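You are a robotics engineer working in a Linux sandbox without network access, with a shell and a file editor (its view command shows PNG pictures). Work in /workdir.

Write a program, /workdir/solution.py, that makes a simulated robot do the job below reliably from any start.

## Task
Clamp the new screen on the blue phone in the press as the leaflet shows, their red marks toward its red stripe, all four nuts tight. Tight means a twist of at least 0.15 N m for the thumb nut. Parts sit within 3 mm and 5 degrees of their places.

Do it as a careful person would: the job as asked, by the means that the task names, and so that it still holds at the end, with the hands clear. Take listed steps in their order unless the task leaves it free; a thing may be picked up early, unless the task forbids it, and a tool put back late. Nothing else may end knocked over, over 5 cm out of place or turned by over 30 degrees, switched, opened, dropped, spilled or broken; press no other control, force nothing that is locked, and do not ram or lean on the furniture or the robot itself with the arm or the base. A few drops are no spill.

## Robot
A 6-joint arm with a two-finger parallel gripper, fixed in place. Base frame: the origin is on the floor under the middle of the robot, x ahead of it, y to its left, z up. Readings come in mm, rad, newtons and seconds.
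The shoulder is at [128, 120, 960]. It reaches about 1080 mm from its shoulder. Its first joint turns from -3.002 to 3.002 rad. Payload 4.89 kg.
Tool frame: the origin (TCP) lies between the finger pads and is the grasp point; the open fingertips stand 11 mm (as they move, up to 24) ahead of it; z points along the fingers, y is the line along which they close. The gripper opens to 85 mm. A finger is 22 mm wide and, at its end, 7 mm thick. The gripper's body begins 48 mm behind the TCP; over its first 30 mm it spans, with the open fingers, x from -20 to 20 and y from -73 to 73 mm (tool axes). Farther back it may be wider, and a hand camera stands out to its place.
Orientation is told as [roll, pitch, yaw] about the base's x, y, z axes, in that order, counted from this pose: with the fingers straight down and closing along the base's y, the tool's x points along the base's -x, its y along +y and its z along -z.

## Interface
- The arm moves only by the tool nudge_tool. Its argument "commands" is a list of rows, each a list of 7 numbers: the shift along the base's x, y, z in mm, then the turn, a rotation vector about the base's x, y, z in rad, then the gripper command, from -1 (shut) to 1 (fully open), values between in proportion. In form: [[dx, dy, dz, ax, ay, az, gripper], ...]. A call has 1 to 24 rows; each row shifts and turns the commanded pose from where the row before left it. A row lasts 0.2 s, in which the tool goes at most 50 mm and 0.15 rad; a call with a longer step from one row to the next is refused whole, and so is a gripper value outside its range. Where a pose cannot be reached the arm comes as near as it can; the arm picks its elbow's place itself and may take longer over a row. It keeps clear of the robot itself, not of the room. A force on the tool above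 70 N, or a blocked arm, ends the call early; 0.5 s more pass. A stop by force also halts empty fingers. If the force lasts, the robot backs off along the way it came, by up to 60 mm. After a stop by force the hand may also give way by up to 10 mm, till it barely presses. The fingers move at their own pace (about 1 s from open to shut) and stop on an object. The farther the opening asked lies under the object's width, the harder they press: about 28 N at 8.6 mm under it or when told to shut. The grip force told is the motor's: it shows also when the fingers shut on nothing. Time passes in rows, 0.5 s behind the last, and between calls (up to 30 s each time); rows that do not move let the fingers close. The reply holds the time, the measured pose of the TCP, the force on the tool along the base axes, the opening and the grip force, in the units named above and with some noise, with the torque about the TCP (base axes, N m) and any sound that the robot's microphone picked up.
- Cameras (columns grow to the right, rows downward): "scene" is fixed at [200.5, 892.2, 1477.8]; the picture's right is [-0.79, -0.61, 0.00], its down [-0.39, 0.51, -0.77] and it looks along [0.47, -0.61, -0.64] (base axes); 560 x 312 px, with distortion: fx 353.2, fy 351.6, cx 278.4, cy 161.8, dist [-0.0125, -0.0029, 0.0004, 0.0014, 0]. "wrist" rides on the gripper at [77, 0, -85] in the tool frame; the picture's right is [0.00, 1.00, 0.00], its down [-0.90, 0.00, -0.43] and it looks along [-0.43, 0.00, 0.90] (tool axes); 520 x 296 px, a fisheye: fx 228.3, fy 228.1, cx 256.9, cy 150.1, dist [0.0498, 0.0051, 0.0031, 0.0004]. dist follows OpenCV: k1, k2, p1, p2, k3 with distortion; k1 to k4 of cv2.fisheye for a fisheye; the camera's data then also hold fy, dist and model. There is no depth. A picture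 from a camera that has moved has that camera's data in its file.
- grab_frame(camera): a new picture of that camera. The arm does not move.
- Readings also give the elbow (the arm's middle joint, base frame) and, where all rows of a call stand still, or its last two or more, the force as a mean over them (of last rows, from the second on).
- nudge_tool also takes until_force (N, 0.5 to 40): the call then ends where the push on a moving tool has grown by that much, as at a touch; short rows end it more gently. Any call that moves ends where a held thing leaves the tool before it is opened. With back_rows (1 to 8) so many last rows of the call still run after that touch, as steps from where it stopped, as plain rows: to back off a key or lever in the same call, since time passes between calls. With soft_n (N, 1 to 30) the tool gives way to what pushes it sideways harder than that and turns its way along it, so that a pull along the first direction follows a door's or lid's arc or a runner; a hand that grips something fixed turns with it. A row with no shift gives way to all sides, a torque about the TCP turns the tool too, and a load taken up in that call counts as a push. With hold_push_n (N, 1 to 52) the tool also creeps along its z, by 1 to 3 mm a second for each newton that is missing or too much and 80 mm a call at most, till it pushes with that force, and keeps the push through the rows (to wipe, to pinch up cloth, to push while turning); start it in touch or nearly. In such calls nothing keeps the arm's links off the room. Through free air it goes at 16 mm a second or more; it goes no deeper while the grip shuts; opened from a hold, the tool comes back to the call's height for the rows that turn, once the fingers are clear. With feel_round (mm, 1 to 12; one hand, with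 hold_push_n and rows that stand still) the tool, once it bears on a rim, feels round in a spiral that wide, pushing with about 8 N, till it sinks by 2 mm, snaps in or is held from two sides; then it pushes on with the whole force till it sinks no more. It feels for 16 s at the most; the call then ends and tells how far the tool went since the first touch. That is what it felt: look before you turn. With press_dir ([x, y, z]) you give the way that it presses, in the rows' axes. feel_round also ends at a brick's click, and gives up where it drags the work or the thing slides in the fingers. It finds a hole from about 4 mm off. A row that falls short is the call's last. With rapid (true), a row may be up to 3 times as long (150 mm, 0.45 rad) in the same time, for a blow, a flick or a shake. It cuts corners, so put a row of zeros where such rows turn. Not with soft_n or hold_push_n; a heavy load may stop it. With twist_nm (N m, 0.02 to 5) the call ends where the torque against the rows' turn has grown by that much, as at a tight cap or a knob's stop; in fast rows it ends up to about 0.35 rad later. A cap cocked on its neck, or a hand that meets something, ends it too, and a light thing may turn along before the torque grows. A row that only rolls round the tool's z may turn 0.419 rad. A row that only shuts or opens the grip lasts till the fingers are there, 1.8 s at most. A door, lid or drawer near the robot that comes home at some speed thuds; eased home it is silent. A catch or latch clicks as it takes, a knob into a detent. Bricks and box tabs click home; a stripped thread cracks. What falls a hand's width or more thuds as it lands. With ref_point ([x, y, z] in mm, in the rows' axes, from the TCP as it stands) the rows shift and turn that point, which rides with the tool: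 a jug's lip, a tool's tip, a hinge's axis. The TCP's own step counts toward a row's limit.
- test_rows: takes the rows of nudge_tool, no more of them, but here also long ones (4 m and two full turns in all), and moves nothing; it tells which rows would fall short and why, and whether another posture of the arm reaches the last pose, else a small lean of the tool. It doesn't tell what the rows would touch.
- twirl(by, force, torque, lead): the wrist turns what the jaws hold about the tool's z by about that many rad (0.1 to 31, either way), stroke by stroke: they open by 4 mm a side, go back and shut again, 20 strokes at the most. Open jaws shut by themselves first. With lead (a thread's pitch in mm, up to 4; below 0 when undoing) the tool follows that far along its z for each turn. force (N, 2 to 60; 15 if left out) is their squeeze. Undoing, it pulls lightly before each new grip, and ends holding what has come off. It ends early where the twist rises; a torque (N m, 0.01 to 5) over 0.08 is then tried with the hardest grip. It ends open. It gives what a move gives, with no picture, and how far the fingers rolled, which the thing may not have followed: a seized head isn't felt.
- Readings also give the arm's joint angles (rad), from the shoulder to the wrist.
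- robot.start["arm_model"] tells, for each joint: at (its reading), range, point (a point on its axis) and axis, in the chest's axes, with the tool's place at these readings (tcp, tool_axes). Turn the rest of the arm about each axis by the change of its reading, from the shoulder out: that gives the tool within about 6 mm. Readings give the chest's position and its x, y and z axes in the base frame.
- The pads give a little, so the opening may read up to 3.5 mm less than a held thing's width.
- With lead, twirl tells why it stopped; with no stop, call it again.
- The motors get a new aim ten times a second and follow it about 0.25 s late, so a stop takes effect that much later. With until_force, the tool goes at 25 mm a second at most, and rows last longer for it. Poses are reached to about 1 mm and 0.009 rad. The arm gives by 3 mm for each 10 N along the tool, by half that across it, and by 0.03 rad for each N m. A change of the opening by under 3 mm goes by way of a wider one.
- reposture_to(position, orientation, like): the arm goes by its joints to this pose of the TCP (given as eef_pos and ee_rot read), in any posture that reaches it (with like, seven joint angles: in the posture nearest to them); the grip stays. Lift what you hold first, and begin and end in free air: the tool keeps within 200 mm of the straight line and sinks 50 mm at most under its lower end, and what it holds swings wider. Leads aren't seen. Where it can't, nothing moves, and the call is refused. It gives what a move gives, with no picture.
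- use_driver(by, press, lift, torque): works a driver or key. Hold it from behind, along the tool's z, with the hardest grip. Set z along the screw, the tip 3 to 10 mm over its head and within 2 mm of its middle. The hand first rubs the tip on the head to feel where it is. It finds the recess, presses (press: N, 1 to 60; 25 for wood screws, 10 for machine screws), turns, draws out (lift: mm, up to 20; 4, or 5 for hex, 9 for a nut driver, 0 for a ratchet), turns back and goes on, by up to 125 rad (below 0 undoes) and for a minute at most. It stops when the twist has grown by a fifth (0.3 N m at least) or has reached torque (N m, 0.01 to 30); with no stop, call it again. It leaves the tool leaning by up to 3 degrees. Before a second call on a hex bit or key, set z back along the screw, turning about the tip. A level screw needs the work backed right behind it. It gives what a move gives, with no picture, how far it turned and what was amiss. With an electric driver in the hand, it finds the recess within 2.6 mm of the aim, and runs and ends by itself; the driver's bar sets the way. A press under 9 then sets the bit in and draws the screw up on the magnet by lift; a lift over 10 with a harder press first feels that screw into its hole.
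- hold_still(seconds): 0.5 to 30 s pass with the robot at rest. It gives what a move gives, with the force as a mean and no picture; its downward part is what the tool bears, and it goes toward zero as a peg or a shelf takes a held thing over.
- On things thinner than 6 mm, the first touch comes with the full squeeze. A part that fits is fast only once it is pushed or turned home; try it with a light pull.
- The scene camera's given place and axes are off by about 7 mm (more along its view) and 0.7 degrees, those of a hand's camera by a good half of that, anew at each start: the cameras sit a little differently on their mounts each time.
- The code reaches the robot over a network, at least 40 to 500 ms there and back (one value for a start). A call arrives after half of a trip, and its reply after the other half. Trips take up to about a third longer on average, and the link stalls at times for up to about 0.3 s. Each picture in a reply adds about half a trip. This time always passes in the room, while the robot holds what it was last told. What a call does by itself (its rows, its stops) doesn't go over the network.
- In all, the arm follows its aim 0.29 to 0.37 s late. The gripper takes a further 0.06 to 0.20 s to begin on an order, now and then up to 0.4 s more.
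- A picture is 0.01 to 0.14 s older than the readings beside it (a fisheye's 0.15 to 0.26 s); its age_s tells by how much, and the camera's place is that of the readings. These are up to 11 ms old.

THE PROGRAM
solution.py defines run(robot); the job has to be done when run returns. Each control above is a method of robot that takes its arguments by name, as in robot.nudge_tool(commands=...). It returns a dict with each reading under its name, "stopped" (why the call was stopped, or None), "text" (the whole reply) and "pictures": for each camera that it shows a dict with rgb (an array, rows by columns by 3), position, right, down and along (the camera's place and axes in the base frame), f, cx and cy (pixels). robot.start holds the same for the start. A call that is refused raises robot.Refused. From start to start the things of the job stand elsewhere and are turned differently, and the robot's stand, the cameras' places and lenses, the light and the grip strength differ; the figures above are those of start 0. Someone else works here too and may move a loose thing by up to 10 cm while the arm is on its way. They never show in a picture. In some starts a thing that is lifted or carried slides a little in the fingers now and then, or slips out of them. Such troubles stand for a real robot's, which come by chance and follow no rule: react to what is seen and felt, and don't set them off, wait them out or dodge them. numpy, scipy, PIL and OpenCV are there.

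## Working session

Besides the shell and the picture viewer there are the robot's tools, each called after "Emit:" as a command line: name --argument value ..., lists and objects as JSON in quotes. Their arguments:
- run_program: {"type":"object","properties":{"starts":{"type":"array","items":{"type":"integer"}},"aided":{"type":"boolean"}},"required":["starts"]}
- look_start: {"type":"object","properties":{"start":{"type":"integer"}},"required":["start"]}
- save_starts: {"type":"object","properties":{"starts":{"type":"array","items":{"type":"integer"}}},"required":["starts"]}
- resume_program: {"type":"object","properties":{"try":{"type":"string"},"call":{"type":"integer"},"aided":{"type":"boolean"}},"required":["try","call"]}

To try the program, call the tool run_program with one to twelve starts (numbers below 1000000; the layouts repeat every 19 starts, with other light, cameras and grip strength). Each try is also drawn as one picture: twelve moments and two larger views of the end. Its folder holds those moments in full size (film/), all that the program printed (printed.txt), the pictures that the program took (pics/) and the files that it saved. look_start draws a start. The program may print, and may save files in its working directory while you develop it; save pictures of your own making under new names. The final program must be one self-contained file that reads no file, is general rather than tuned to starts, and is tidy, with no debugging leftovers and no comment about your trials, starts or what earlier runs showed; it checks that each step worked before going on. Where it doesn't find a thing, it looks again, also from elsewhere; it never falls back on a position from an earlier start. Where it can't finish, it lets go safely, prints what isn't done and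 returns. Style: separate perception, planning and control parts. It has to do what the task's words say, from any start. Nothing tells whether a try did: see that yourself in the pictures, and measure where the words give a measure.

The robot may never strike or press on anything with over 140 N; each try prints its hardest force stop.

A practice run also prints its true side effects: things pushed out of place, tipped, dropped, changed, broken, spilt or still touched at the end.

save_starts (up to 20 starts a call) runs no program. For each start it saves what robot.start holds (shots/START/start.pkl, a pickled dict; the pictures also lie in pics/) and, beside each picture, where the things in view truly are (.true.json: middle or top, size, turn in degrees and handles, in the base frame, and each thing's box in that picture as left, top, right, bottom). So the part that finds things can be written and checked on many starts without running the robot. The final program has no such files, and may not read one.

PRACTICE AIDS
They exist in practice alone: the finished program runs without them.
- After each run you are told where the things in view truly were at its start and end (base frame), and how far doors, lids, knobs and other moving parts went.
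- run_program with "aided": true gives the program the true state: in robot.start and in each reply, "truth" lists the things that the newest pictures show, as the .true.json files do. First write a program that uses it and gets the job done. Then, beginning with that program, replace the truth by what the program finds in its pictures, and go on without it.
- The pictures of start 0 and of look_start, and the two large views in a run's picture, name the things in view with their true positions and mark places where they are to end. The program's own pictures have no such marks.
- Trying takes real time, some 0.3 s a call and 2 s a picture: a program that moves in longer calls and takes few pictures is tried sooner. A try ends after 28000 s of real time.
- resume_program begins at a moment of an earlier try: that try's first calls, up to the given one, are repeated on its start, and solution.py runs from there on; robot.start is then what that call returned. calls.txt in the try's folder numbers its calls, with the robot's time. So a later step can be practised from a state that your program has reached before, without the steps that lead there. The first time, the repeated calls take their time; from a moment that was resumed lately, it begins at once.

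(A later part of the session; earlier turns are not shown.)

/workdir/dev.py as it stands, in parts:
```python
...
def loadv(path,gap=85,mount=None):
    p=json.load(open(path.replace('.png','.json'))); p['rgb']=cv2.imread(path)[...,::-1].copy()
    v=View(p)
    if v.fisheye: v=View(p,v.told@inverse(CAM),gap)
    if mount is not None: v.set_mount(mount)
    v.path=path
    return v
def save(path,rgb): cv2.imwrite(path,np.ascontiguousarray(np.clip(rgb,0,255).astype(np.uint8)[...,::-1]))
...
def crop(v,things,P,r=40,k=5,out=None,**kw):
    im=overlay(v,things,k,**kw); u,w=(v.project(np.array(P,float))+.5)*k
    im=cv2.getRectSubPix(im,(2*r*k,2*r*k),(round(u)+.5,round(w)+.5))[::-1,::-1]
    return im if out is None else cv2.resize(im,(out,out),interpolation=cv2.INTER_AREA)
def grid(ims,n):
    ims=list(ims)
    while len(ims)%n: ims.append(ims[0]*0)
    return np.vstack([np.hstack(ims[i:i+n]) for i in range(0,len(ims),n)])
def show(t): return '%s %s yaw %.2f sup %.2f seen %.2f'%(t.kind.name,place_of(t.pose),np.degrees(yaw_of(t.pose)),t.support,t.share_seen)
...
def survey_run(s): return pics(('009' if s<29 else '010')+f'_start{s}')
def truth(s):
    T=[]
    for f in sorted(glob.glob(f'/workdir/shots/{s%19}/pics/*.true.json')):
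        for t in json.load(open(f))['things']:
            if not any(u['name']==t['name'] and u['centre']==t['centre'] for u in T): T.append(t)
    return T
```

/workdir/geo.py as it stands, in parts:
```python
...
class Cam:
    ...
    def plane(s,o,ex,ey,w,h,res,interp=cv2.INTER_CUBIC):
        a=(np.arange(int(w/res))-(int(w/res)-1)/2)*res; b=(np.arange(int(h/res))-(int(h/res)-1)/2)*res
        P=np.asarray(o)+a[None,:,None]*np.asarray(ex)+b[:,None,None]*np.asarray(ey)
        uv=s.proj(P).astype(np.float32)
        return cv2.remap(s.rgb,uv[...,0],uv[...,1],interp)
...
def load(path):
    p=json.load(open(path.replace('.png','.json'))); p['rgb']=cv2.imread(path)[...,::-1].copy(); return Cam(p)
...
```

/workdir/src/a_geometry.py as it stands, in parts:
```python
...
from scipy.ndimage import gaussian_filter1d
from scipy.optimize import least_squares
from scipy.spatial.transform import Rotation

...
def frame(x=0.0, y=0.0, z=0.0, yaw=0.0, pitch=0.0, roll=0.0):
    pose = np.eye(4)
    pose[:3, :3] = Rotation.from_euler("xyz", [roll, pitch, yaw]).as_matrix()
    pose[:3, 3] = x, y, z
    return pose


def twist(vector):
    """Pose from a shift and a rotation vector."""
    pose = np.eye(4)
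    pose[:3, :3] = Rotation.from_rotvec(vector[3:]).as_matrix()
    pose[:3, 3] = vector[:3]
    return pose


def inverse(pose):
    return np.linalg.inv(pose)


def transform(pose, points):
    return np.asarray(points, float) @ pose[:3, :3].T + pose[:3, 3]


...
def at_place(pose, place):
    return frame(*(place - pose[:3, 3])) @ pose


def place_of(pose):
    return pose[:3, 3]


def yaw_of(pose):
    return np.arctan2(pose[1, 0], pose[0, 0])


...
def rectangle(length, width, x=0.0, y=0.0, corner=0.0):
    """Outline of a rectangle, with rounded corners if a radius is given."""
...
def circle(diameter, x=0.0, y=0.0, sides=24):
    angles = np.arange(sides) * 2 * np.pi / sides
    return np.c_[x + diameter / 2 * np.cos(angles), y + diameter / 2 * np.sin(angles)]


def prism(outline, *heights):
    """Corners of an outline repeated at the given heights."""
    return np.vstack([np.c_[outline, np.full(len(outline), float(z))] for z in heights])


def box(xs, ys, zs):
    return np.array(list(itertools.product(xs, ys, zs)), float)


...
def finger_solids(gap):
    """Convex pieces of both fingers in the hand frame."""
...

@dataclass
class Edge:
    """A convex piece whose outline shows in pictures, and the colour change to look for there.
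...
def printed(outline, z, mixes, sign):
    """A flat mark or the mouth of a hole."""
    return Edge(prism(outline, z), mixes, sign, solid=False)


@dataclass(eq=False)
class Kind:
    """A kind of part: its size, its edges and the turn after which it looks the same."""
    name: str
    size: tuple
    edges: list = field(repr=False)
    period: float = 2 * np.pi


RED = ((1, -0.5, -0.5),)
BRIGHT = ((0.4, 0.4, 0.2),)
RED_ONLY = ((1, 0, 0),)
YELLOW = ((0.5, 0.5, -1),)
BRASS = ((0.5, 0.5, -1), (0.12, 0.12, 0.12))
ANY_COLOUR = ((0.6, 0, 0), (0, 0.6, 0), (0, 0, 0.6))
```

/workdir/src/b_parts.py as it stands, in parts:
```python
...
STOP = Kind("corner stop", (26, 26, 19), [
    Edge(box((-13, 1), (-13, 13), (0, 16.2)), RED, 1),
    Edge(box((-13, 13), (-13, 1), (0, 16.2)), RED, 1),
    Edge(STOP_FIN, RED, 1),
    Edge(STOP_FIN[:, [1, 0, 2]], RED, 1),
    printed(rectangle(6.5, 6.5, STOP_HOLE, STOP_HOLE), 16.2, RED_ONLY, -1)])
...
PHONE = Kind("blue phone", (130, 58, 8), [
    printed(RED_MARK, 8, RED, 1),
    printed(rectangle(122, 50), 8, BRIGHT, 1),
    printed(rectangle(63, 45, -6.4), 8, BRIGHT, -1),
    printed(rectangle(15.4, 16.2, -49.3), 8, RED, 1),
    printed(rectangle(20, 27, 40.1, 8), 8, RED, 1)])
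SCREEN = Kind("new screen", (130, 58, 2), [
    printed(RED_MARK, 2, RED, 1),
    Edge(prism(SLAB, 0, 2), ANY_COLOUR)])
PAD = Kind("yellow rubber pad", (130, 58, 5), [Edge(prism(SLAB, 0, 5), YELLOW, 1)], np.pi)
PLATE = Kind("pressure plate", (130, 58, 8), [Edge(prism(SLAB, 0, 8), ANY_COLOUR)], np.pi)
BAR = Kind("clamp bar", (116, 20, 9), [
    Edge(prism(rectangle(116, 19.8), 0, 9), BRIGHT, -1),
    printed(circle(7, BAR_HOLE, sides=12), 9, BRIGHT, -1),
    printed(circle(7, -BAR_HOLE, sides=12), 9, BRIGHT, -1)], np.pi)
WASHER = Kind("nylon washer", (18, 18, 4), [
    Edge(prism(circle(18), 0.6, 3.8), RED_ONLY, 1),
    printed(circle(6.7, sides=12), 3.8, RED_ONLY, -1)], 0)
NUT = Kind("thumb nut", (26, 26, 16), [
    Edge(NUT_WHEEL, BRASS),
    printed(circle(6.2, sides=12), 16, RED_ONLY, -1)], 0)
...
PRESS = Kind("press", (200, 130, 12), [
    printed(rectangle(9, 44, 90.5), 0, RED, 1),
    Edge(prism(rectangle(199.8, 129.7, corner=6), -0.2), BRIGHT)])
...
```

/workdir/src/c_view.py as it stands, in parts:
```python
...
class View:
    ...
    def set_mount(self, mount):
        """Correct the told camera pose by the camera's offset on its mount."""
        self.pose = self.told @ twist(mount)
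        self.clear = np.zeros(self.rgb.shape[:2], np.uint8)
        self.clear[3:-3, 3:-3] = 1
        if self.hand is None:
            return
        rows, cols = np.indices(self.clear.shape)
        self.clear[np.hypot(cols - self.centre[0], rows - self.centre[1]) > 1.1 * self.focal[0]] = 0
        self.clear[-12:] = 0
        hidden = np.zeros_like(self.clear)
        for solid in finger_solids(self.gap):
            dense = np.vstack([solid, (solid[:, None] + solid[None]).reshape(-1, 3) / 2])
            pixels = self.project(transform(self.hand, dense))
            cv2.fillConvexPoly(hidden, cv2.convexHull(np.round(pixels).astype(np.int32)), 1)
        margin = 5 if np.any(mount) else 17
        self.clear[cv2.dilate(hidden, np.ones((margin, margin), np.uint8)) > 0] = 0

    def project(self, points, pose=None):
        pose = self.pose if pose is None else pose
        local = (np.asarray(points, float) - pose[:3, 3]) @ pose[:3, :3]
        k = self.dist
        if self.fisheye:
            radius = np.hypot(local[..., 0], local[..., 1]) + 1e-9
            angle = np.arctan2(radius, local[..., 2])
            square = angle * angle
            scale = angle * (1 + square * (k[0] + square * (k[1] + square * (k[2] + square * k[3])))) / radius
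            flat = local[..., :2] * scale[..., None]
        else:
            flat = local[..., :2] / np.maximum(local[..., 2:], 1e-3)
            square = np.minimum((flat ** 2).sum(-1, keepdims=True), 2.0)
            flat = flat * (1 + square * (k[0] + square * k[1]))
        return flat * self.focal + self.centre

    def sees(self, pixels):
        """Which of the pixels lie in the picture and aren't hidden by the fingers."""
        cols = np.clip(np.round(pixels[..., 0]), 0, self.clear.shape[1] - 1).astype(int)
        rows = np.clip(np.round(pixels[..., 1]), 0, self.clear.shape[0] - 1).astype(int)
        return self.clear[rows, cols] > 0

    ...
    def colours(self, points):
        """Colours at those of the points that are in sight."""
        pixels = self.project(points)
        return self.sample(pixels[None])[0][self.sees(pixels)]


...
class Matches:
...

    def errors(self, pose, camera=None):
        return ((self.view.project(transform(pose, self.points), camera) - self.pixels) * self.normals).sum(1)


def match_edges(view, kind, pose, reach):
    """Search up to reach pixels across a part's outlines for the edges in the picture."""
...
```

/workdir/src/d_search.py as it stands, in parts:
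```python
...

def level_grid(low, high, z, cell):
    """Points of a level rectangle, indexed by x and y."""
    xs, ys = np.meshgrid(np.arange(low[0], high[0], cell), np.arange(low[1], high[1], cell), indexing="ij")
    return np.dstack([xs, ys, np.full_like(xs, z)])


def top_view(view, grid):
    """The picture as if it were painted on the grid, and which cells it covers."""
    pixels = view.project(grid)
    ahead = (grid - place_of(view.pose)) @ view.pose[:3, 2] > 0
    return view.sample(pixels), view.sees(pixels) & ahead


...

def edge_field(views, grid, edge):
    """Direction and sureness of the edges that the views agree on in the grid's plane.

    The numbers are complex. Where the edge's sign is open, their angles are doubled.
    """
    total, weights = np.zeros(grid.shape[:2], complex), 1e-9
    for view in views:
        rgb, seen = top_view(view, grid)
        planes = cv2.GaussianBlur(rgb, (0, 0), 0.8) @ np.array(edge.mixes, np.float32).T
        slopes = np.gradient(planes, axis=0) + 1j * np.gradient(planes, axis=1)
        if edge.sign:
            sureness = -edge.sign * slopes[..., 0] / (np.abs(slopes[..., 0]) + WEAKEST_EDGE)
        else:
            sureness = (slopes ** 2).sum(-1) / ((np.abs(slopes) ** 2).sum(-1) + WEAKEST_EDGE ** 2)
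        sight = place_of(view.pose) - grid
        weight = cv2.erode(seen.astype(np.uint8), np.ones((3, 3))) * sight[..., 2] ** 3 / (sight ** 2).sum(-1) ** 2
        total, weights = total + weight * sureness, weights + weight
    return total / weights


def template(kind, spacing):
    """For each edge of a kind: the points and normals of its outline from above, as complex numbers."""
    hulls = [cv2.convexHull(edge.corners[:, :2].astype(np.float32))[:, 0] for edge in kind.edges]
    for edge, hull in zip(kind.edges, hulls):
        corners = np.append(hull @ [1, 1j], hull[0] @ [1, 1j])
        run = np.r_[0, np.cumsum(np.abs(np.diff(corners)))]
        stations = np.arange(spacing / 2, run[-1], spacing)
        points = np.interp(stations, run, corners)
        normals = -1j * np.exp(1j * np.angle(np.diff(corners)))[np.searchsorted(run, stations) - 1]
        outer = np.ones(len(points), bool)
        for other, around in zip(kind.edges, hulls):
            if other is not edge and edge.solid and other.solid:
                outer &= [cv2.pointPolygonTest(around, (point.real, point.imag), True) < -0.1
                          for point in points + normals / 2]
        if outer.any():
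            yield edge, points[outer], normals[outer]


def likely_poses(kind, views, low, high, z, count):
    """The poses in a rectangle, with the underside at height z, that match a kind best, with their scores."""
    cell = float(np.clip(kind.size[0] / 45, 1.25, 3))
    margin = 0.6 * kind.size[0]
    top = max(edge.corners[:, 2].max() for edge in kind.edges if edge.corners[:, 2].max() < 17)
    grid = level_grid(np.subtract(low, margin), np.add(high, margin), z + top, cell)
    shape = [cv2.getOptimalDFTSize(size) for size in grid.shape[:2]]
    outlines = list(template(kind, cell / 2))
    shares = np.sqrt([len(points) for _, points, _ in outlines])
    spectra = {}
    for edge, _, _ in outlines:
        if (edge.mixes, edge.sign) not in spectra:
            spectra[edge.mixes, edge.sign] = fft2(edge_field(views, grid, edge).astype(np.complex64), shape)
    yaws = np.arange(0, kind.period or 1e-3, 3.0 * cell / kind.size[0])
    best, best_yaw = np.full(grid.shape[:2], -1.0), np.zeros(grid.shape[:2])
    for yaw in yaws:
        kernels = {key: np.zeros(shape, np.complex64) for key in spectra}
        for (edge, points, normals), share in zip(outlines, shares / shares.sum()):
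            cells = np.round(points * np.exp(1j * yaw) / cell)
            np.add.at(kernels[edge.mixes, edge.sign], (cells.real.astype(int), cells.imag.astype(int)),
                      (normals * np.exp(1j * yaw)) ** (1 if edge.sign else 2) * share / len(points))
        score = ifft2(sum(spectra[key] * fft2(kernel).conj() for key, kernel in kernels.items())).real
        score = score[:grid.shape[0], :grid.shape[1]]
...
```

```bash
cd /workdir; python3 - <<'EOF'
s=open('src/c_view.py').read()
s=s[:s.index('@dataclass(eq=False)\nclass Thing')]
s=s.replace('''    def errors(self, pose, camera=None):
        return ((self.view.project(transform(pose, self.points), camera) - self.pixels) * self.normals).sum(1)
''','''    def errors(self, pose):
        return ((self.view.project(transform(pose, self.points)) - self.pixels) * self.normals).sum(1)

    def rates(self, pose, pivot):
        """How the errors change as the part shifts along and turns about the pivot's axes."""
        points = transform(pose, self.points)
        moved = self.view.project(points[:, None] + 0.01 * pivot[:3, :3].T) - self.view.project(points)[:, None]
        shift = (moved * self.normals[:, None]).sum(2) / 0.01
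        return np.c_[shift, np.cross(transform(inverse(pivot), points), shift)]
''')
s=s.replace('''    def project(self, points, pose=None):
        pose = self.pose if pose is None else pose
        local = (np.asarray(points, float) - pose[:3, 3]) @ pose[:3, :3]
''','''    def project(self, points):
        local = (np.asarray(points, float) - place_of(self.pose)) @ self.pose[:3, :3]
''')
s+='''@dataclass(eq=False)
class Thing:
    """A part at a pose, with how well the pictures bore that pose out."""
    kind: Kind
    pose: np.ndarray
    support: float = 0.0
    share_seen: float = 0.0


ON_BENCH = (30, 30, 0, 0, 0, 1)
ANY_HEIGHT = (30, 30, 30, 0, 0, 1)
MOUNT_SPREAD = (6, 6, 6, 0.01, 0.01, 0.01)
BLUR_SPREAD = 0.3
WEAKEST_EDGE = 2.5


def fit(things, views, spread=ON_BENCH, reaches=(6, 3, 2), axes=None, mount=None):
    """Move the things until their outlines lie on the edges in the views.

    spread tells how far a thing may be off along and about each of its axes (or the given
    axes); 0 fixes that freedom. With mount, the camera's offset is fitted too, and returned.
    Each thing's seventh unknown is the amount by which blur swells its outline.
    """
    first = [thing.pose for thing in things]
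    pivots = [pose if axes is None else at_place(axes, place_of(pose)) for pose in first]
    scale = np.r_[np.tile([*spread, BLUR_SPREAD], len(things)), np.multiply(MOUNT_SPREAD, mount is not None)]
    state = np.r_[np.zeros(7 * len(things)), np.zeros(6) if mount is None else mount]
    free = scale > 0
    pairs = []
    for reach in reaches:
        pairs = [(index, match) for index, thing in enumerate(things) for view in views
                 if (match := match_edges(view, thing.kind, thing.pose, reach))]
        for slack in np.linspace(reach / 2, max(0.35, reach / 6), 5):
            normal = np.diag(0.25 / np.where(free, scale, 1) ** 2)
            pull = normal @ state
            for index, match in pairs:
                own = slice(7 * index, 7 * index + 7)
                pose = things[index].pose
                errors = match.errors(pose) + state[own][6]
                rates = np.zeros((len(errors), len(state)))
                rates[:, own] = np.c_[match.rates(pose, at_place(pivots[index], place_of(pose))), np.ones(len(errors))]
                if mount is not None:
                    rates[:, -6:] = -match.rates(pose, match.view.pose)
                weights = np.clip(match.strength / 10, 0, 1) ** 2 * (match.strength > WEAKEST_EDGE)
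                weighted = rates.T * weights / (1 + (errors / slack) ** 2)
                normal, pull = normal + weighted @ rates, pull + weighted @ errors
            state[free] -= np.linalg.solve(normal[np.ix_(free, free)], pull[free])
            for index, thing in enumerate(things):
                change = twist(state[7 * index:7 * index + 6])
                thing.pose = pivots[index] @ change @ inverse(pivots[index]) @ first[index]
            for view in views if mount is not None else ():
                view.set_mount(state[-6:])
    for index, thing in enumerate(things):
        own = [match for owner, match in pairs if owner == index]
        good = [(np.abs(match.errors(thing.pose) + state[7 * index + 6]) < 1) & (match.strength > WEAKEST_EDGE)
                for match in own]
        thing.support = float(np.concatenate(good).mean()) if own else 0.0
        thing.share_seen = max((match.share_seen for match in own), default=0.0)
    return None if mount is None else state[-6:]
'''
s=s.replace('''        self.clear[-12:] = 0
        hidden = np.zeros_like(self.clear)
        for solid in finger_solids(self.gap):''','''        hidden = np.zeros_like(self.clear)
        for solid in finger_solids(self.gap) + [PALM]:''')
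s=s.replace('''        rows, cols = np.indices(self.clear.shape)
        self.clear[np.hypot(cols - self.centre[0], rows - self.centre[1]) > 1.1 * self.focal[0]] = 0
''','''        self.clear &= cv2.circle(np.zeros_like(self.clear), self.centre.astype(int), int(1.1 * self.focal[0]), 1, -1)
''').replace("margin = 5 if np.any(mount) else 17","margin = 5 if np.any(mount) else 25")
open('src/c_view.py','w').write(s)
s=open('src/a_geometry.py').read()
s=s.replace("from scipy.optimize import least_squares\n","")
s=s.replace('''@dataclass
class Edge:''','''PALM = box((-32, 32), (-38, 38), (62, 75))


@dataclass
class Edge:''')
open('src/a_geometry.py','w').write(s)
EOF
cat > t3.py <<'EOF'
from dev import *
import time,pickle
for s in map(int,sys.argv[1:]):
    V=[loadv(f) for f in survey_run(s)[1:]]
    T=truth(s); pad=np.array([t for t in T if 'pad' in t['name']][0]['centre'])
    lo,hi=pad[:2]+(-300,-520),pad[:2]+(220,200)
    th=[]
    for kind,z,n in ((PRESS,752,1),(PAD,752,1),(PHONE,752,1)):
        th+=[Thing(kind,p) for sc,p in likely_poses(kind,V[1:5],lo,hi,z,n)]
    t0=time.time()
    m=fit(th,V[:5],ANY_HEIGHT,(6,3),mount=np.zeros(6)); m1=m.copy()
    for v in V: v.set_mount(m)
    m=fit(th,V,ANY_HEIGHT,(12,8,4,2),mount=m); m2=m.copy()
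    z=th[0].pose[2,3]
    for kind,dz,n in ((WASHER,0,4),(STOP,-12,4)):
        th+=[Thing(kind,p) for sc,p in likely_poses(kind,V,lo,hi,z+dz,n)]
    m=fit(th,V,ANY_HEIGHT,(3,2,2),mount=m)
    f=lambda m:np.r_[m[:3],np.degrees(m[3:])].round(1)
    print(s,f(m1)[:3],f(m2),f(m),'z',np.array([t.pose[2,3]-(740 if t.kind is STOP else 752) for t in th]).round(1),'sup',*['%d'%(t.support*100) for t in th],'%.0fs'%(time.time()-t0))
    pickle.dump((m,[(t.kind.name,t.pose) for t in th]),open(f'v/cal{s}.pkl','wb'))
EOF
export OMP_NUM_THREADS=1 OPENBLAS_NUM_THREADS=1; python3 t3.py $(seq 19 28) > v/o1 & python3 t3.py $(seq 29 37) > v/o2; wait; cat v/o1 v/o2 | tr -s ' '
```

```text
19 [0.1 0.1 0.3] [-0.7 -1.7 6. -0.3 0. -0.1] [-0.7 -1.7 5.9 -0.3 0. -0.1] z [0.1 1.4 0.5 0.7 0.7 0.6 0.3 0.7 0.6 0.8 0.3] sup 94 99 93 99 98 95 95 82 88 96 88 18s
20 [-0.2 -0.3 -0.2] [ 2.6 -2.3 -2.4 -0.2 0.4 0. ] [ 2.4 -2.3 -2.6 -0.2 0.5 0.1] z [-0. 0.8 0.2 0.8 0.8 0.9 1. 0.9 0.6 0.7 1. ] sup 97 99 98 97 97 95 94 94 93 94 97 16s
21 [ 0.3 -0.9 0.5] [-0.6 -3.4 9.1 -0.6 -0.2 -0.1] [-0.7 -3.4 9. -0.6 -0.2 -0.1] z [-0.1 0.5 0.1 0.5 0.6 0.5 0.6 0.3 0.7 0.8 0.3] sup 97 99 97 96 94 94 91 89 94 90 93 19s
22 [-0.9 0.4 1.7] [ 1.1 3.5 14.4 -0.1 0.6 0. ] [ 1.1 3.5 14.3 -0.1 0.6 0. ] z [0.3 1.3 0.5 1.3 1.2 1.2 1.2 1.3 1. 0.7 1.1] sup 96 97 98 96 96 93 95 96 90 90 88 19s
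23 [-0.5 0.2 0.5] [ 0.1 -2.7 1.3 -0.2 -0.1 -0.3] [ 0.1 -2.7 1.2 -0.2 -0.1 -0.3] z [-0. 0.7 0. 0.6 0.6 0.6 0.6 0.4 0.4 0.5 0.4] sup 97 99 93 96 97 97 97 94 87 88 83 19s
24 [-0.1 0.1 0.3] [ 1.2 -2.8 0.6 0. 0.1 -0.3] [ 1.1 -2.9 0.4 0. 0. -0.3] z [0.2 1.3 0.5 0.8 0.8 0.7 0.5 0.5 0.7 1.3 0.8] sup 97 96 91 98 98 99 98 80 89 90 88 19s
25 [ 0.3 0.3 -0.6] [ 2.3 0.8 -1.8 0.4 -0.3 -0.2] [ 2.3 0.7 -1.9 0.4 -0.3 -0.1] z [-0.2 0.8 0. 0.5 0.5 0.5 0.4 0.8 0.7 1. 0.9] sup 94 99 97 98 93 94 92 97 92 91 91 20s
26 [-0.1 -0.2 0.2] [ 1. 3.8 1.1 -0. 0.1 -0.2] [ 1. 3.8 1. -0. 0.1 -0.3] z [-0. 1.7 0.4 0.8 0.5 0.6 0.4 1.3 0.7 1. 1. ] sup 97 99 93 94 99 99 97 86 87 94 98 18s
27 [0.2 0.1 0.4] [-2.9 0.1 7.8 0.2 0.2 0.1] [-3.1 0. 7.9 0.2 0.2 0.1] z [-0.2 0.4 -0.1 0.6 0.7 0.6 0.5 0. 0.1 -0. 0.4] sup 95 99 97 97 97 93 94 93 92 91 89 19s
28 [ 0. -0.3 -0.4] [-1.6 -4. -0.1 -0.4 0.3 -0.3] [-1.6 -3.9 -0.3 -0.4 0.3 -0.3] z [-0.3 1.1 0.2 0.3 0.3 0.3 0.3 0.6 1.1 1.2 1.2] sup 95 96 87 92 99 99 96 88 87 89 89 17s
29 [-0.1 -0.8 -1.7] [ -0.8 4.7 -10.3 -0. 0.2 -0.3] [ -0.8 4.6 -10.5 -0. 0.2 -0.3] z [-0.3 0.6 0.1 0.8 1.1 0.9 0.9 0.9 0.4 0.6 0.7] sup 95 100 98 99 99 100 91 90 92 90 91 18s
30 [-0.2 -0.3 -0.7] [-0.9 -2.5 -2.5 -0.5 0.4 -0. ] [-0.8 -2.6 -2.6 -0.5 0.4 -0.1] z [-0. 1.6 0.4 0.6 0.5 0.5 0.5 0.5 0.5 0.7 0.6] sup 93 100 97 96 98 93 94 88 85 93 92 16s
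31 [ 0.3 -0.8 -0.4] [ 1.2 4.7 0.3 -0.4 -0.2 0. ] [ 1. 4.7 0.2 -0.4 -0.2 0. ] z [-0.2 0.5 0.1 0.8 1. 1. 1.1 0.7 0.5 0.6 0.4] sup 96 97 98 94 95 95 94 89 95 89 96 18s
32 [ 0. -0.5 -0.1] [-0.9 -3. 3.3 -0.5 0.1 0.3] [-0.8 -3. 3.2 -0.4 0.1 0.3] z [0.3 1.4 0.4 0.9 0.8 0.8 0.9 1.3 1. 1.2 1.2] sup 92 98 95 98 97 94 92 89 85 95 91 20s
33 [-0.7 -0.1 -0.1] [1.2 2. 5.6 0.2 0.1 0.3] [1.2 1.9 5.5 0.2 0.1 0.3] z [-0.2 0.5 0.1 0.9 0.9 1.1 1.2 0.6 0.4 0.6 0.2] sup 97 99 98 95 95 95 95 89 95 91 76 20s
34 [ 0. -0.1 -1.5] [ -0.1 0.8 -10.4 0.2 0.4 -0.2] [ -0.2 0.7 -10.5 0.2 0.4 -0.2] z [-0.2 0.9 0.3 0.7 0.6 0.8 0.6 0.6 0.8 0.6 0.1] sup 94 99 98 96 96 98 96 94 87 86 43 19s
35 [ 0.6 -0.5 0.4] [ 2.4 -2.7 5.5 -0.2 0.1 -0.1] [ 2.3 -2.6 5.4 -0.2 0.1 -0.1] z [-0. 0.7 0.4 0.6 0.5 0.7 0.7 0.3 0.5 0.4 0.3] sup 95 98 98 96 94 95 94 91 90 93 92 21s
36 [ 0.4 -0.1 0.4] [ 2.8 -0.7 1.6 -0.1 0.1 0.1] [ 2.9 -0.7 1.6 -0.1 0.1 0.1] z [0.5 1.7 0.8 1.2 1.1 1.1 0.9 1.1 1.1 1.4 2.2] sup 97 99 98 97 98 95 92 88 96 94 96 19s
37 [-0.5 -0.3 -0.6] [ 3.9 0.7 4.6 -0.4 0.1 -0.1] [ 3.9 0.7 4.5 -0.4 0.1 -0.1] z [-0.3 0.7 0.1 0.2 0.4 0.3 0.2 0.3 0.4 0. 0.2] sup 96 93 98 94 96 98 91 96 89 93 95 22s
```

```bash
cd /workdir; cat >> dev.py <<'EOF'
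import pickle
KINDS={k.name:k for k in (PRESS,PHONE,SCREEN,PAD,PLATE,BAR,WASHER,STOP,NUT)}
def calibrated(s):
    m,th=pickle.load(open(f'/workdir/v/cal{s}.pkl','rb'))
    return [loadv(f,mount=m) for f in survey_run(s)[1:]],[Thing(KINDS[n],p) for n,p in th]
def mosaic(V,g):
    tot,w=0,1e-9
    for v in V:
        rgb,seen=top_view(v,g); d=place_of(v.pose)-g; k=seen*np.abs(d[...,2])**3/(d**2).sum(-1)**2
        tot=tot+rgb*k[...,None]; w=w+k
    return tot/w[...,None]
EOF
python3 -c "
from dev import *
ims=[]
for s in (19,20,23,27,28,33,34,37):
    V,th=calibrated(s); p=place_of(th[0].pose); print(s,p,np.degrees(yaw_of(th[0].pose)).round(1))
    g=level_grid(p[:2]+(60,-380),p[:2]+(260,320),740,1.0)[:200,:700]
    im=mosaic(V,g)
    im[90,::6]=(255,0,0); im[::4,380-215]=(255,0,0); im[::4,380+215]=(255,0,0)
    ims.append(im[::-1,::-1]*1.3)
save('v/a.png',grid(ims,2))
"
```

```text
19 [718.66 404.91 752.09] 0.0
20 [768.77 354.63 752.  ] 0.1
23 [768.61 254.72 751.97] 0.0
27 [819.17 304.37 751.75] 0.1
28 [767.69 404.3  751.73] 0.1
33 [818.48 304.04 751.8 ] 0.1
34 [668.46 404.54 751.83] 0.0
37 [818.35 355.47 751.67] 0.1
```

View /workdir/v/a.png

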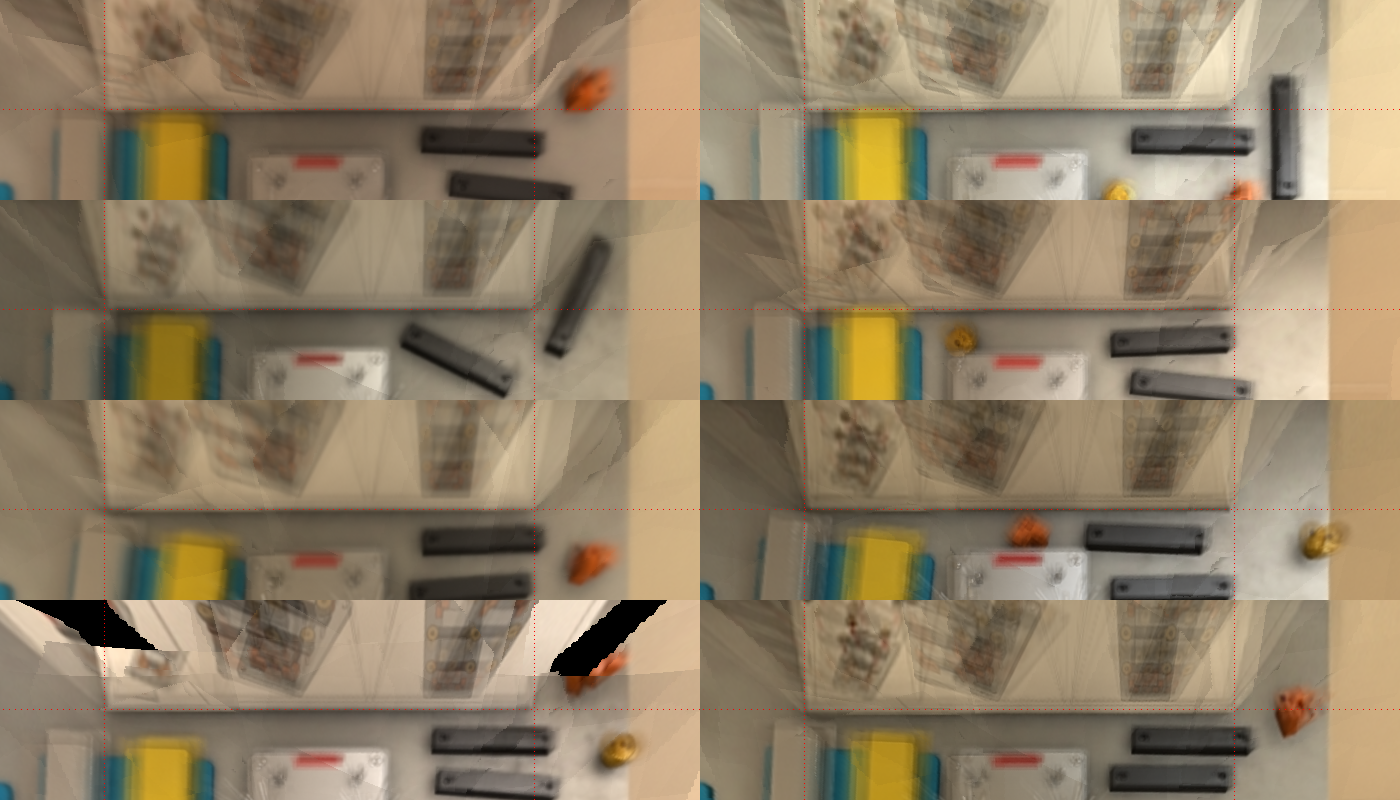

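```bash
cd /workdir; python3 - <<'EOF'
s=open('src/d_search.py').read()
s=s.replace("def likely_poses(kind, views, low, high, z, count):","def likely_poses(kind, views, low, high, z, count, yaws=None):")
s=s.replace("""    yaws = np.arange(0, kind.period or 1e-3, 3.0 * cell / kind.size[0])
""","""    if yaws is None:
        yaws = np.arange(0, kind.period or 1e-3, 3.0 * cell / kind.size[0])
""")
s+='''

def best_views(views, pose, count=5):
    """The views that show a place from nearest and most nearly from above."""
    place = place_of(pose)

    def merit(view):
        sight = place_of(view.pose) - place
        return view.sees(view.project(place + box((-9, 9), (-9, 9), (9,)))).mean() * sight[2] / (sight @ sight)

    return sorted((view for view in views if merit(view) > 0), key=merit, reverse=True)[:count]
'''
open('src/d_search.py','w').write(s)
s=open('src/b_parts.py').read()
s+='''
# The leaflet's frame lies in the middle of its foot, with x along the foot and y toward its back.
LEAFLET = Kind("leaflet", (420, 6, 300), [printed(rectangle(420, 6, y=3), 0, BRIGHT, 1)])
LEAFLET_LEAN = np.radians(20)
'''
open('src/b_parts.py','w').write(s)
s=open('src/c_view.py').read()
s=s.replace("MOUNT_SPREAD = (6, 6, 6,","MOUNT_SPREAD = (5, 5, 9,")
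open('src/c_view.py','w').write(s)
EOF
cat > t4.py <<'EOF'
from dev import *
PATCH={STOP:[(-8,6,16),(6,-8,16),(-4,5,16),(5,-4,16)],NUT:prism(circle(16,sides=6),16),WASHER:prism(circle(12.5,sides=6),4),BAR:box((-30,0,30),(-3,3),(9,)),PAD:box((-30,0,30),(-9,9),(5,)),PLATE:box((-30,0,30),(-9,9),(8,)),SCREEN:box((-30,0,30),(-9,9),(2,)),PHONE:box((-30,0,30),(-27.3,27.3),(8,)),PRESS:box((-30,0,30),(-9,9),(0,))}
for s in map(int,sys.argv[1:]):
    V,th=calibrated(s); P=th[0].pose; z=P[2,3]; p=P[:2,3]
    sc,L=likely_poses(LEAFLET,V,p+(105,-150),p+(300,150),z-12,1,yaw_of(P)-np.pi/2+np.linspace(-.15,.15,15))[0]
    t=Thing(LEAFLET,L); fit([t],V,(5,5,0,0,0,.02),(3,2))
    print(s,'leaflet %.2f'%sc,(L[:2,3]-p).round(),(t.pose[:2,3]-p).round(1),np.degrees(yaw_of(t.pose)).round(1),round(t.support,2))
    for kind,dz,n in ((PHONE,0,1),(SCREEN,0,1),(PAD,0,1),(PLATE,0,4),(BAR,-12,2),(WASHER,0,4),(STOP,-12,4),(NUT,-12,4)):
        out=[]
        for sc,pose in likely_poses(kind,V,p+(-240,-400),p+(260,340),z+dz,n+2):
            t=Thing(kind,pose); near=best_views(V,pose)
            if not near: continue
            fit([t],near,ANY_HEIGHT if kind.period else (30,30,30,0,0,0),(4,2))
            c=np.vstack([v.colours(transform(t.pose,PATCH[kind])) for v in near]); c=np.median(c,0) if len(c) else np.zeros(3)
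            out.append('%d/%d %+d(%d,%d,%d)'%(sc*100,t.support*100,round(t.pose[2,3]-z-dz),*c))
        print('  ',kind.name.split()[-1][:5],' '.join(out[:n]),'|',' '.join(out[n:]))
EOF
export OMP_NUM_THREADS=1 OPENBLAS_NUM_THREADS=1; python3 t4.py $(seq 19 28) > v/o1 & python3 t4.py $(seq 29 37) > v/o2; wait; cat v/o1 v/o2 > v/o; grep leaflet v/o; sed -n 1,9p v/o; grep -A8 '^29 ' v/o; grep ' bar' v/o
```

```text
19 leaflet 0.22 [153.   0.] [151.8  -0. ] -90.0 0.5
20 leaflet 0.25 [132. -42.] [133.3 -40.8] -89.8 0.34
21 leaflet 0.28 [153.   3.] [152.9   0. ] -90.0 0.63
22 leaflet 0.29 [153.   3.] [152.    2.1] -89.9 0.62
23 leaflet 0.17 [153.   3.] [150.9   2.3] -89.8 0.51
24 leaflet 0.25 [132. -33.] [131.2 -37. ] -89.1 0.3
25 leaflet 0.25 [132. -39.] [131.8 -38.5] -90.0 0.29
26 leaflet 0.21 [132. -39.] [131.8 -44. ] -88.6 0.3
27 leaflet 0.30 [135.   0.] [134.6  -1.2] -90.1 0.33
28 leaflet 0.19 [132. -72.] [129.9 -72.1] -87.3 0.19
29 leaflet 0.25 [126. -57.] [126.6 -56. ] -85.1 0.26
30 leaflet 0.22 [153.   3.] [153.4   1. ] -90.0 0.56
31 leaflet 0.39 [153.  -3.] [152.6  -0.8] -89.9 0.7
32 leaflet 0.25 [153.   0.] [152.8   0. ] -89.9 0.59
33 leaflet 0.26 [153.   3.] [153.    0.2] -89.8 0.59
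34 leaflet 0.23 [153.   0.] [152.9  -0.9] -90.0 0.54
35 leaflet 0.34 [153.  -3.] [152.7  -0.3] -89.9 0.72
36 leaflet 0.26 [153.  51.] [150.8  51.6] -90.6 0.57
37 leaflet 0.33 [150.   3.] [149.6   0.7] -90.0 0.65
19 leaflet 0.22 [153.   0.] [151.8  -0. ] -90.0 0.5
   phone 72/97 +0(33,36,44) | 26/24 -1(57,72,77) 25/7 -2(125,95,27)
   scree 86/82 +0(31,27,23) | 75/82 +4(142,104,20) 72/57 +4(32,26,23)
   pad 90/100 +1(142,104,20) | 71/19 +4(34,28,24) 62/52 +2(130,97,21)
   plate 93/65 -1(142,105,21) 83/85 -4(31,27,24) 82/67 -1(32,27,23) 75/84 +1(114,95,75) | 57/29 +2(127,94,22) 44/27 -9(86,85,85)
   bar 62/96 +0(40,34,30) 49/96 +0(40,35,30) | 44/32 +3(145,103,64) 43/28 +0(70,68,69)
   washe 92/95 +1(189,168,141) 91/98 +1(194,175,151) 91/95 +1(191,173,148) 89/92 +0(191,171,146) | 62/62 +0(138,62,24) 61/55 +0(166,72,29)
   stop 79/81 +1(160,69,23) 78/90 +1(134,56,18) 76/95 +1(135,57,15) 62/88 +0(156,66,19) | 45/34 +1(49,63,62) 45/34 +0(55,73,67)
   nut 90/83 +1(154,99,23) 89/85 +0(177,118,31) 84/95 +0(91,57,10) 78/94 +0(100,63,15) | 70/34 -1(176,159,137) 70/42 -2(173,159,140)
29 leaflet 0.25 [126. -57.] [126.6 -56. ] -85.1 0.26
   phone 78/99 +1(58,73,98) | 27/11 -3(200,177,65) 26/16 -1(141,146,84)
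   scree 90/89 +0(47,47,47) | 79/76 +3(220,183,45) 77/56 +3(77,75,67)
   pad 94/100 +1(220,183,46) | 79/30 +3(75,73,66) 70/49 +5(143,128,107)
   plate 94/88 +0(220,183,46) 88/64 +0(77,75,68) 87/87 -4(47,47,48) 83/84 +1(143,129,107) | 58/56 +0(213,180,53) 52/44 +3(164,163,155)
   bar 53/60 +5(30,92,107) 52/98 +1(145,144,141) | 48/41 -2(111,106,95) 47/80 +2(69,67,63)
   washe 94/100 +1(254,254,253) 93/100 +1(254,254,254) 93/97 +1(254,255,255) 87/94 +1(254,255,254) | 67/53 +0(252,139,68) 66/50 +1(253,137,68)
   stop 84/89 +1(254,132,61) 82/93 +0(253,134,66) 80/90 +1(253,149,74) 73/91 +1(254,165,86) | 49/42 +1(80,128,136) 48/43 +2(84,139,153)
   nut 92/85 +1(177,125,36) 91/90 +1(204,147,45) 91/85 +1(203,142,39) 90/84 +0(253,203,64) | 72/43 -1(250,254,249) 72/47 +0(251,254,254)
   bar 62/96 +0(40,34,30) 49/96 +0(40,35,30) | 44/32 +3(145,103,64) 43/28 +0(70,68,69)
   bar 51/49 +1(66,63,61) 47/56 +1(61,60,59) | 46/44 +3(156,122,81) 45/37 +4(48,132,160)
   bar 47/47 +1(66,65,65) 46/70 +0(47,44,41) | 44/39 -1(79,46,38) 42/64 +8(15,43,48)
   bar 49/99 +0(62,54,48) 45/61 +0(57,49,44) | 44/33 +3(34,97,116) 44/36 -3(84,75,64)
   bar 50/60 +0(51,47,41) 49/90 +0(49,45,39) | 49/40 +1(61,58,51) 46/26 +3(24,84,98)
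   bar 51/95 +1(81,82,77) 49/30 +9(13,40,44) | 47/41 +1(71,72,67) 45/40 -1(36,110,128)
   bar 52/100 +0(51,46,40) 47/96 +1(52,45,39) | 45/67 +8(20,56,63) 45/66 +8(20,54,61)
   bar 52/96 +0(62,55,48) 52/93 +0(57,51,44) | 47/31 +3(90,66,48) 47/41 -4(103,90,76)
   bar 52/99 +0(105,100,94) 46/38 +6(154,123,92) | 46/38 -1(161,133,102) 46/69 +7(18,52,59)
   bar 51/93 +1(39,35,31) 48/93 +0(43,38,33) | 46/26 +2(83,75,62) 43/35 -3(66,60,49)
   bar 53/60 +5(30,92,107) 52/98 +1(145,144,141) | 48/41 -2(111,106,95) 47/80 +2(69,67,63)
   bar 49/47 +0(42,39,34) 46/27 +1(28,91,110) | 45/43 -1(76,71,64) 45/63 +8(18,54,57)
   bar 49/70 +1(55,51,45) 48/48 +1(108,101,96) | 45/33 +0(39,108,131) 45/35 -2(43,108,130)
   bar 59/98 +0(45,38,33) 48/90 +0(44,38,34) | 46/31 +2(65,57,47) 43/11 +4(29,89,106)
   bar 48/49 +0(86,83,77) 48/48 +1(82,82,83) | 45/49 +0(44,111,138) 43/40 +4(44,115,147)
   bar 47/69 +8(18,58,67) 46/30 +3(37,104,129) | 46/25 +2(34,106,133) 46/38 -2(76,69,61)
   bar 48/98 +0(52,48,44) 46/96 -1(47,42,37) | 44/32 +0(52,56,52) 43/36 +2(211,125,80)
   bar 49/92 +0(45,44,44) 47/30 +3(109,100,96) | 45/64 +9(18,56,68) 45/33 +7(86,81,72)
   bar 46/96 +0(50,50,47) 40/99 +0(48,47,43) | 39/28 +0(133,105,66) 39/23 -3(31,94,111)
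```

```bash
cd /workdir; cat > t5.py <<'EOF'
from dev import *
ims=[]
for s in (20,33):
    V,th=calibrated(s); P=th[0].pose; z=P[2,3]; p=P[:2,3]
    print([ (t['centre'],t['yaw']) for t in truth(s) if 'bar' in t['name']])
    for sc,pose in likely_poses(BAR,V,p+(-240,-400),p+(260,340),z-12,2):
        t=Thing(BAR,pose); near=best_views(V,pose); print(show(t))
        fit([t],near,ANY_HEIGHT,(4,2)); print(show(t))
        ims+=[crop(v,[t],place_of(t.pose),r=50,k=3,out=260) for v in near[:4]]
save('v/a.png',grid(ims,4))
EOF
python3 t5.py
```

```text
[([883.0, 94.0, 744.0], 1.0), ([882.0, 185.0, 744.0], -91.0)]
clamp bar [884.51 101.56 740.  ] yaw 171.89 sup 0.00 seen 0.00
clamp bar [884.12  99.97 741.5 ] yaw 171.98 sup 0.49 seen 1.00
clamp bar [876.77 184.05 740.  ] yaw 95.49 sup 0.00 seen 0.00
clamp bar [881.38 185.02 740.72] yaw 90.67 sup 0.56 seen 1.00
[([884.0, 156.0, 744.0], -90.0), ([934.0, 181.0, 744.0], -92.0)]
clamp bar [918.74 182.44 739.8 ] yaw 87.85 sup 0.00 seen 0.00
clamp bar [915.68 182.23 740.3 ] yaw 87.65 sup 0.49 seen 0.75
clamp bar [877.5  156.66 739.8 ] yaw 84.03 sup 0.00 seen 0.00
clamp bar [879.88 155.29 740.62] yaw 84.59 sup 0.48 seen 1.00
```

View /workdir/v/a.png

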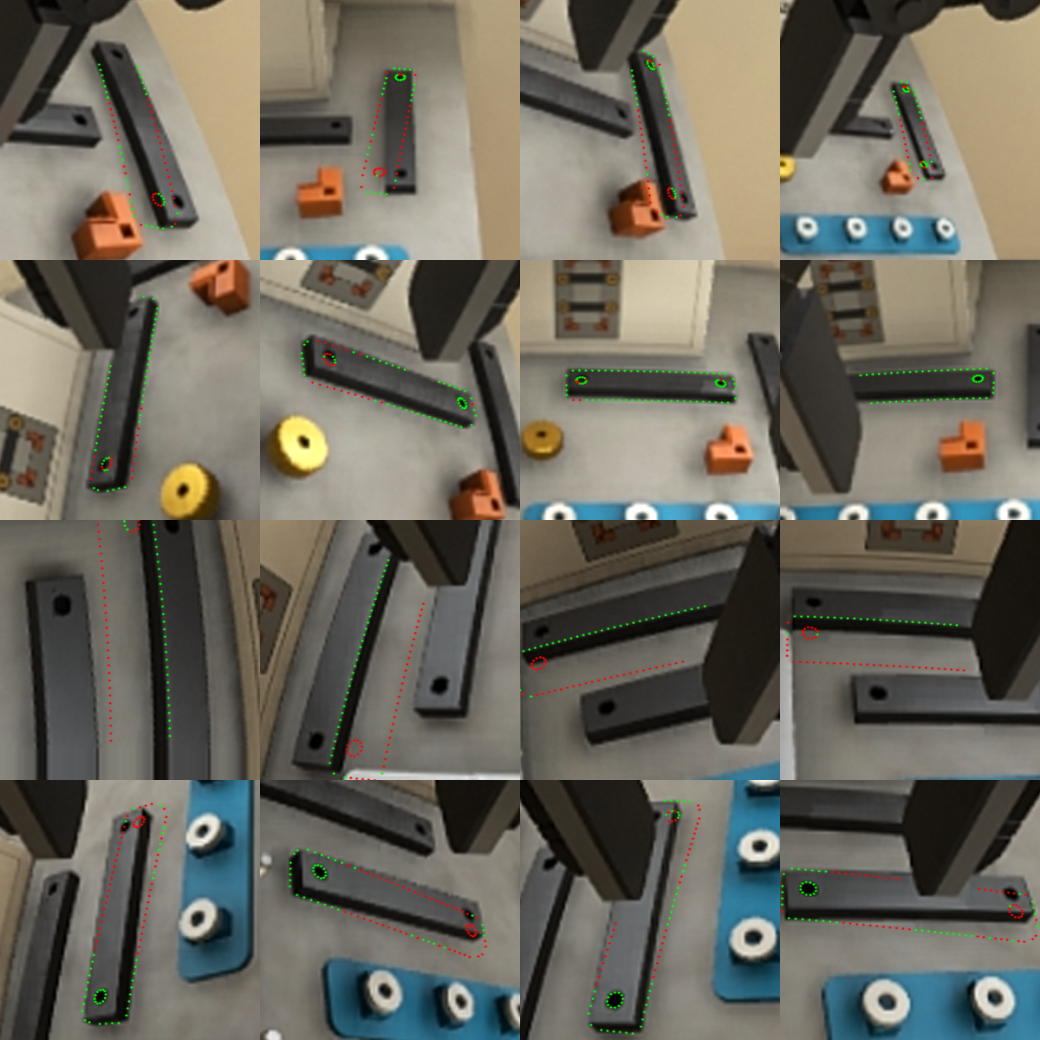

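```bash
cd /workdir; python3 - <<'EOF'
s=open('src/d_search.py').read()
a=s.index('def edge_field'); b=s.index('def template')
s=s[:a]+'''def slopes_on(view, grid, mixes):
    """Slopes of the colour mixes on a grid as complex numbers, and where they are valid."""
    rgb, seen = top_view(view, grid)
    planes = cv2.GaussianBlur(rgb, (0, 0), 0.8) @ np.array(mixes, np.float32).T
    slopes = np.gradient(planes, axis=0) + 1j * np.gradient(planes, axis=1)
    return slopes, cv2.erode(seen.astype(np.uint8), np.ones((3, 3)))


def edge_field(views, grid, edge):
    """Outward direction and sureness of the edges that the views agree on, as complex numbers.

    Where the edge's sign is open, the angles are doubled. A solid's outline lies in the grid's
    plane on its far side, and at its foot on the side that faces the camera.
    """
    def outward(view, drop):
        slopes, seen = slopes_on(view, grid - [0, 0, drop], edge.mixes)
        if edge.sign:
            return -edge.sign * slopes[..., 0] / (np.abs(slopes[..., 0]) + CLEAR_EDGE), seen
        return (slopes ** 2).sum(-1) / ((np.abs(slopes) ** 2).sum(-1) + CLEAR_EDGE ** 2), seen

    total, weights = np.zeros(grid.shape[:2], complex), 1e-9
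    for view in views:
        sight = place_of(view.pose) - grid
        sureness, seen = outward(view, 0)
        if edge.sign and edge.solid:
            at_foot, foot_seen = outward(view, np.ptp(edge.corners[:, 2]))
            away = sight[..., 0] - 1j * sight[..., 1]
            sureness = sureness * ((sureness * away).real <= 0) + at_foot * ((at_foot * away).real > 0)
            seen = seen * foot_seen
        weight = seen * np.abs(sight[..., 2]) ** 3 / (sight ** 2).sum(-1) ** 2
        total, weights = total + weight * sureness, weights + weight
    return total / weights


'''+s[b:]
s=s.replace('''def level_grid''','''CLEAR_EDGE = 4.0


def level_grid''').replace("======\n\n\nCLEAR","======\n\nCLEAR")
s=s.replace("def likely_poses(kind, views, low, high, z, count, yaws=None):","def likely_poses(kind, views, low, high, z, count):")
s=s.replace("""    if yaws is None:
        yaws = np.arange(0, kind.period or 1e-3, 3.0 * cell / kind.size[0])
""","""    yaws = np.arange(0, kind.period or 1e-3, 3.0 * cell / kind.size[0])
""")
s+='''

def find_leaflet(views, press):
    """The foot of the leaflet behind the press: the views agree on its print only in its true plane."""
    print_edge = printed(rectangle(1, 1), 0, BRIGHT, 1)

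    def face(foot, half_width, cell):
        sheet = level_grid((15, -half_width), (130, half_width), 0, cell)
        return edge_field(views, transform(foot @ frame(pitch=LEAFLET_LEAN - np.pi / 2), sheet), print_edge)

    def agreement(foot):
        return (np.abs(face(foot, 180, 3)) ** 2).mean()

    foot = press @ frame(PRESS.size[0] / 2 + 60, 0, -PRESS.size[2])
    for changes in ([frame(x) for x in range(-60, 100, 4)], [frame(yaw=yaw / 100) for yaw in range(-16, 17, 2)],
                    [frame(x) for x in range(-6, 7)], [frame(yaw=yaw / 200) for yaw in range(-3, 4)]):
        foot = max((foot @ change for change in changes), key=agreement)
    cell, span = 2, round(LEAFLET_SIZE[0] / 2)
    sides = np.abs(face(foot, LEAFLET_SIZE[0] / 2 + 100, cell).imag.mean(0))
    return foot @ frame(y=cell * np.argmax(sides[:-span] * sides[span:]) - 100)
'''
open('src/d_search.py','w').write(s)
s=open('src/b_parts.py').read()
s=s[:s.index("# The leaflet's frame")]+'''# The leaflet's frame lies in the middle of its foot, with x toward its back.
LEAFLET_SIZE = (420.0, 297.0)
LEAFLET_LEAN = np.radians(20)
'''
open('src/b_parts.py','w').write(s)
s=open('t4.py').read()
a=s.index("    sc,L="); b=s.index("    for kind,dz")
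s=s[:a]+"    L=find_leaflet(V,P); print(s,'leaflet',(L[:2,3]-p).round(1),np.degrees(yaw_of(L)).round(1))\n"+s[b:]
open('t4.py','w').write(s)
EOF
export OMP_NUM_THREADS=1 OPENBLAS_NUM_THREADS=1; time (python3 t4.py $(seq 19 28) > v/o1 & python3 t4.py $(seq 29 37) > v/o2; wait); cat v/o1 v/o2 > v/o; grep leaflet v/o | tr '\n' ' '; echo; grep ' bar' v/o | sed 's/([0-9,]*)//g'; python3 - <<'EOF'
import re,numpy as np
for k in ('phone','scree','pad','plate','washe','stop','nut'):
    T=[];F=[]
    for l in open('/workdir/v/o'):
        if l.split()[0]==k:
            a,b=l.split('|'); g=lambda s:[list(map(int,m)) for m in re.findall(r'(-?\d+)/(\d+) ([+-]\d+)\((-?\d+),(-?\d+),(-?\d+)\)',s)]
            T+=g(a);F+=g(b)
    T=np.array(T);F=np.array(F); c=T[:,3:]/T[:,3:].max(1,keepdims=True)
    print(k,'true min',T[:,:3].min(0),'max dz',T[:,2].max(),'false max',F[:,:2].max(0),'rel colour',c.min(0).round(2),c.max(0).round(2),'bright',T[:,3:].max(1).min(),T[:,3:].max())
EOF
```

```text
19 leaflet [141.    0.1] 0.3 20 leaflet [141.    0.2] 0.1 21 leaflet [141.   0.] 0.3 22 leaflet [141.    0.2] 0.1 23 leaflet [141.    0.1] 0.3 24 leaflet [142.   -1.9] 0.3 25 leaflet [142.    0.1] 0.3 26 leaflet [140.  -2.] 1.2 27 leaflet [141.    0.2] -0.2 28 leaflet [141.    0.3] 0.1 29 leaflet [141.2  62.3] -0.2 30 leaflet [142.    0.2] 0.4 31 leaflet [140.   -1.9] -0.5 32 leaflet [141.    0.1] 0.1 33 leaflet [141.   -1.7] 1.0 34 leaflet [141.    0.1] 0.0 35 leaflet [142.   -1.7] 0.4 36 leaflet [139.    0.1] -0.2 37 leaflet [137.    0.2] -0.2 
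   bar 56/96 +0 51/96 -1 | 36/59 +1 35/58 +0
   bar 50/93 +0 42/98 +1 | 41/48 -2 39/31 +3
   bar 46/98 +0 44/96 +0 | 37/57 +0 36/35 -2
   bar 49/99 +0 41/97 +0 | 38/43 -2 38/34 -3
   bar 48/90 +0 44/60 +0 | 38/98 +1 38/26 +3
   bar 47/95 +1 43/45 -3 | 42/29 -2 40/43 -2
   bar 53/100 +0 44/98 +1 | 39/62 +1 36/31 -3
   bar 55/96 +0 50/93 +0 | 40/38 -20 39/27 -5
   bar 42/99 +0 41/40 +0 | 40/39 -1 39/100 +0
   bar 55/93 +1 48/92 +0 | 36/30 -1 35/53 +1
   bar 48/91 +2 44/60 -1 | 44/98 +1 44/52 -1
   bar 46/97 +0 43/92 +0 | 38/61 +0 37/46 -2
   bar 48/71 +1 43/54 -1 | 41/55 -1 41/35 +2
   bar 60/98 +0 51/90 +0 | 38/61 +0 37/32 +4
   bar 41/99 +0 39/100 +0 | 37/27 +0 36/51 +0
   bar 42/52 +0 40/62 +1 | 39/55 +0 39/38 +0
   bar 48/98 +0 42/48 -2 | 40/38 +1 40/35 +5
   bar 44/98 +0 43/93 +0 | 40/48 -1 38/63 +1
   bar 40/98 +0 37/100 +0 | 34/36 +0 33/31 -1
phone true min [60 93  0] max dz 1 false max [26 34] rel colour [0.52 0.71 1.  ] [0.75 0.89 1.  ] bright 41 98
scree true min [74 80 -1] max dz 1 false max [77 82] rel colour [0.97 0.87 0.74] [1. 1. 1.] bright 26 47
pad true min [86 94  1] max dz 2 false max [66 53] rel colour [1.   0.73 0.14] [1.   0.83 0.21] bright 102 220
plate true min [66 53 -5] max dz 1 false max [57 71] rel colour [0.98 0.74 0.15] [1. 1. 1.] bright 26 220
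washe true min [84 84  0] max dz 1 false max [72 73] rel colour [1.   0.89 0.75] [1. 1. 1.] bright 166 255
stop true min [42 38  0] max dz 2 false max [47 48] rel colour [0.41 0.41 0.11] [1.   0.92 1.  ] bright 97 254
nut true min [63 35 -1] max dz 1 false max [68 92] rel colour [1.   0.62 0.1 ] [1.   0.97 0.85] bright 79 254
real	5m7.477s
user	7m12.776s
sys	0m34.359s
```

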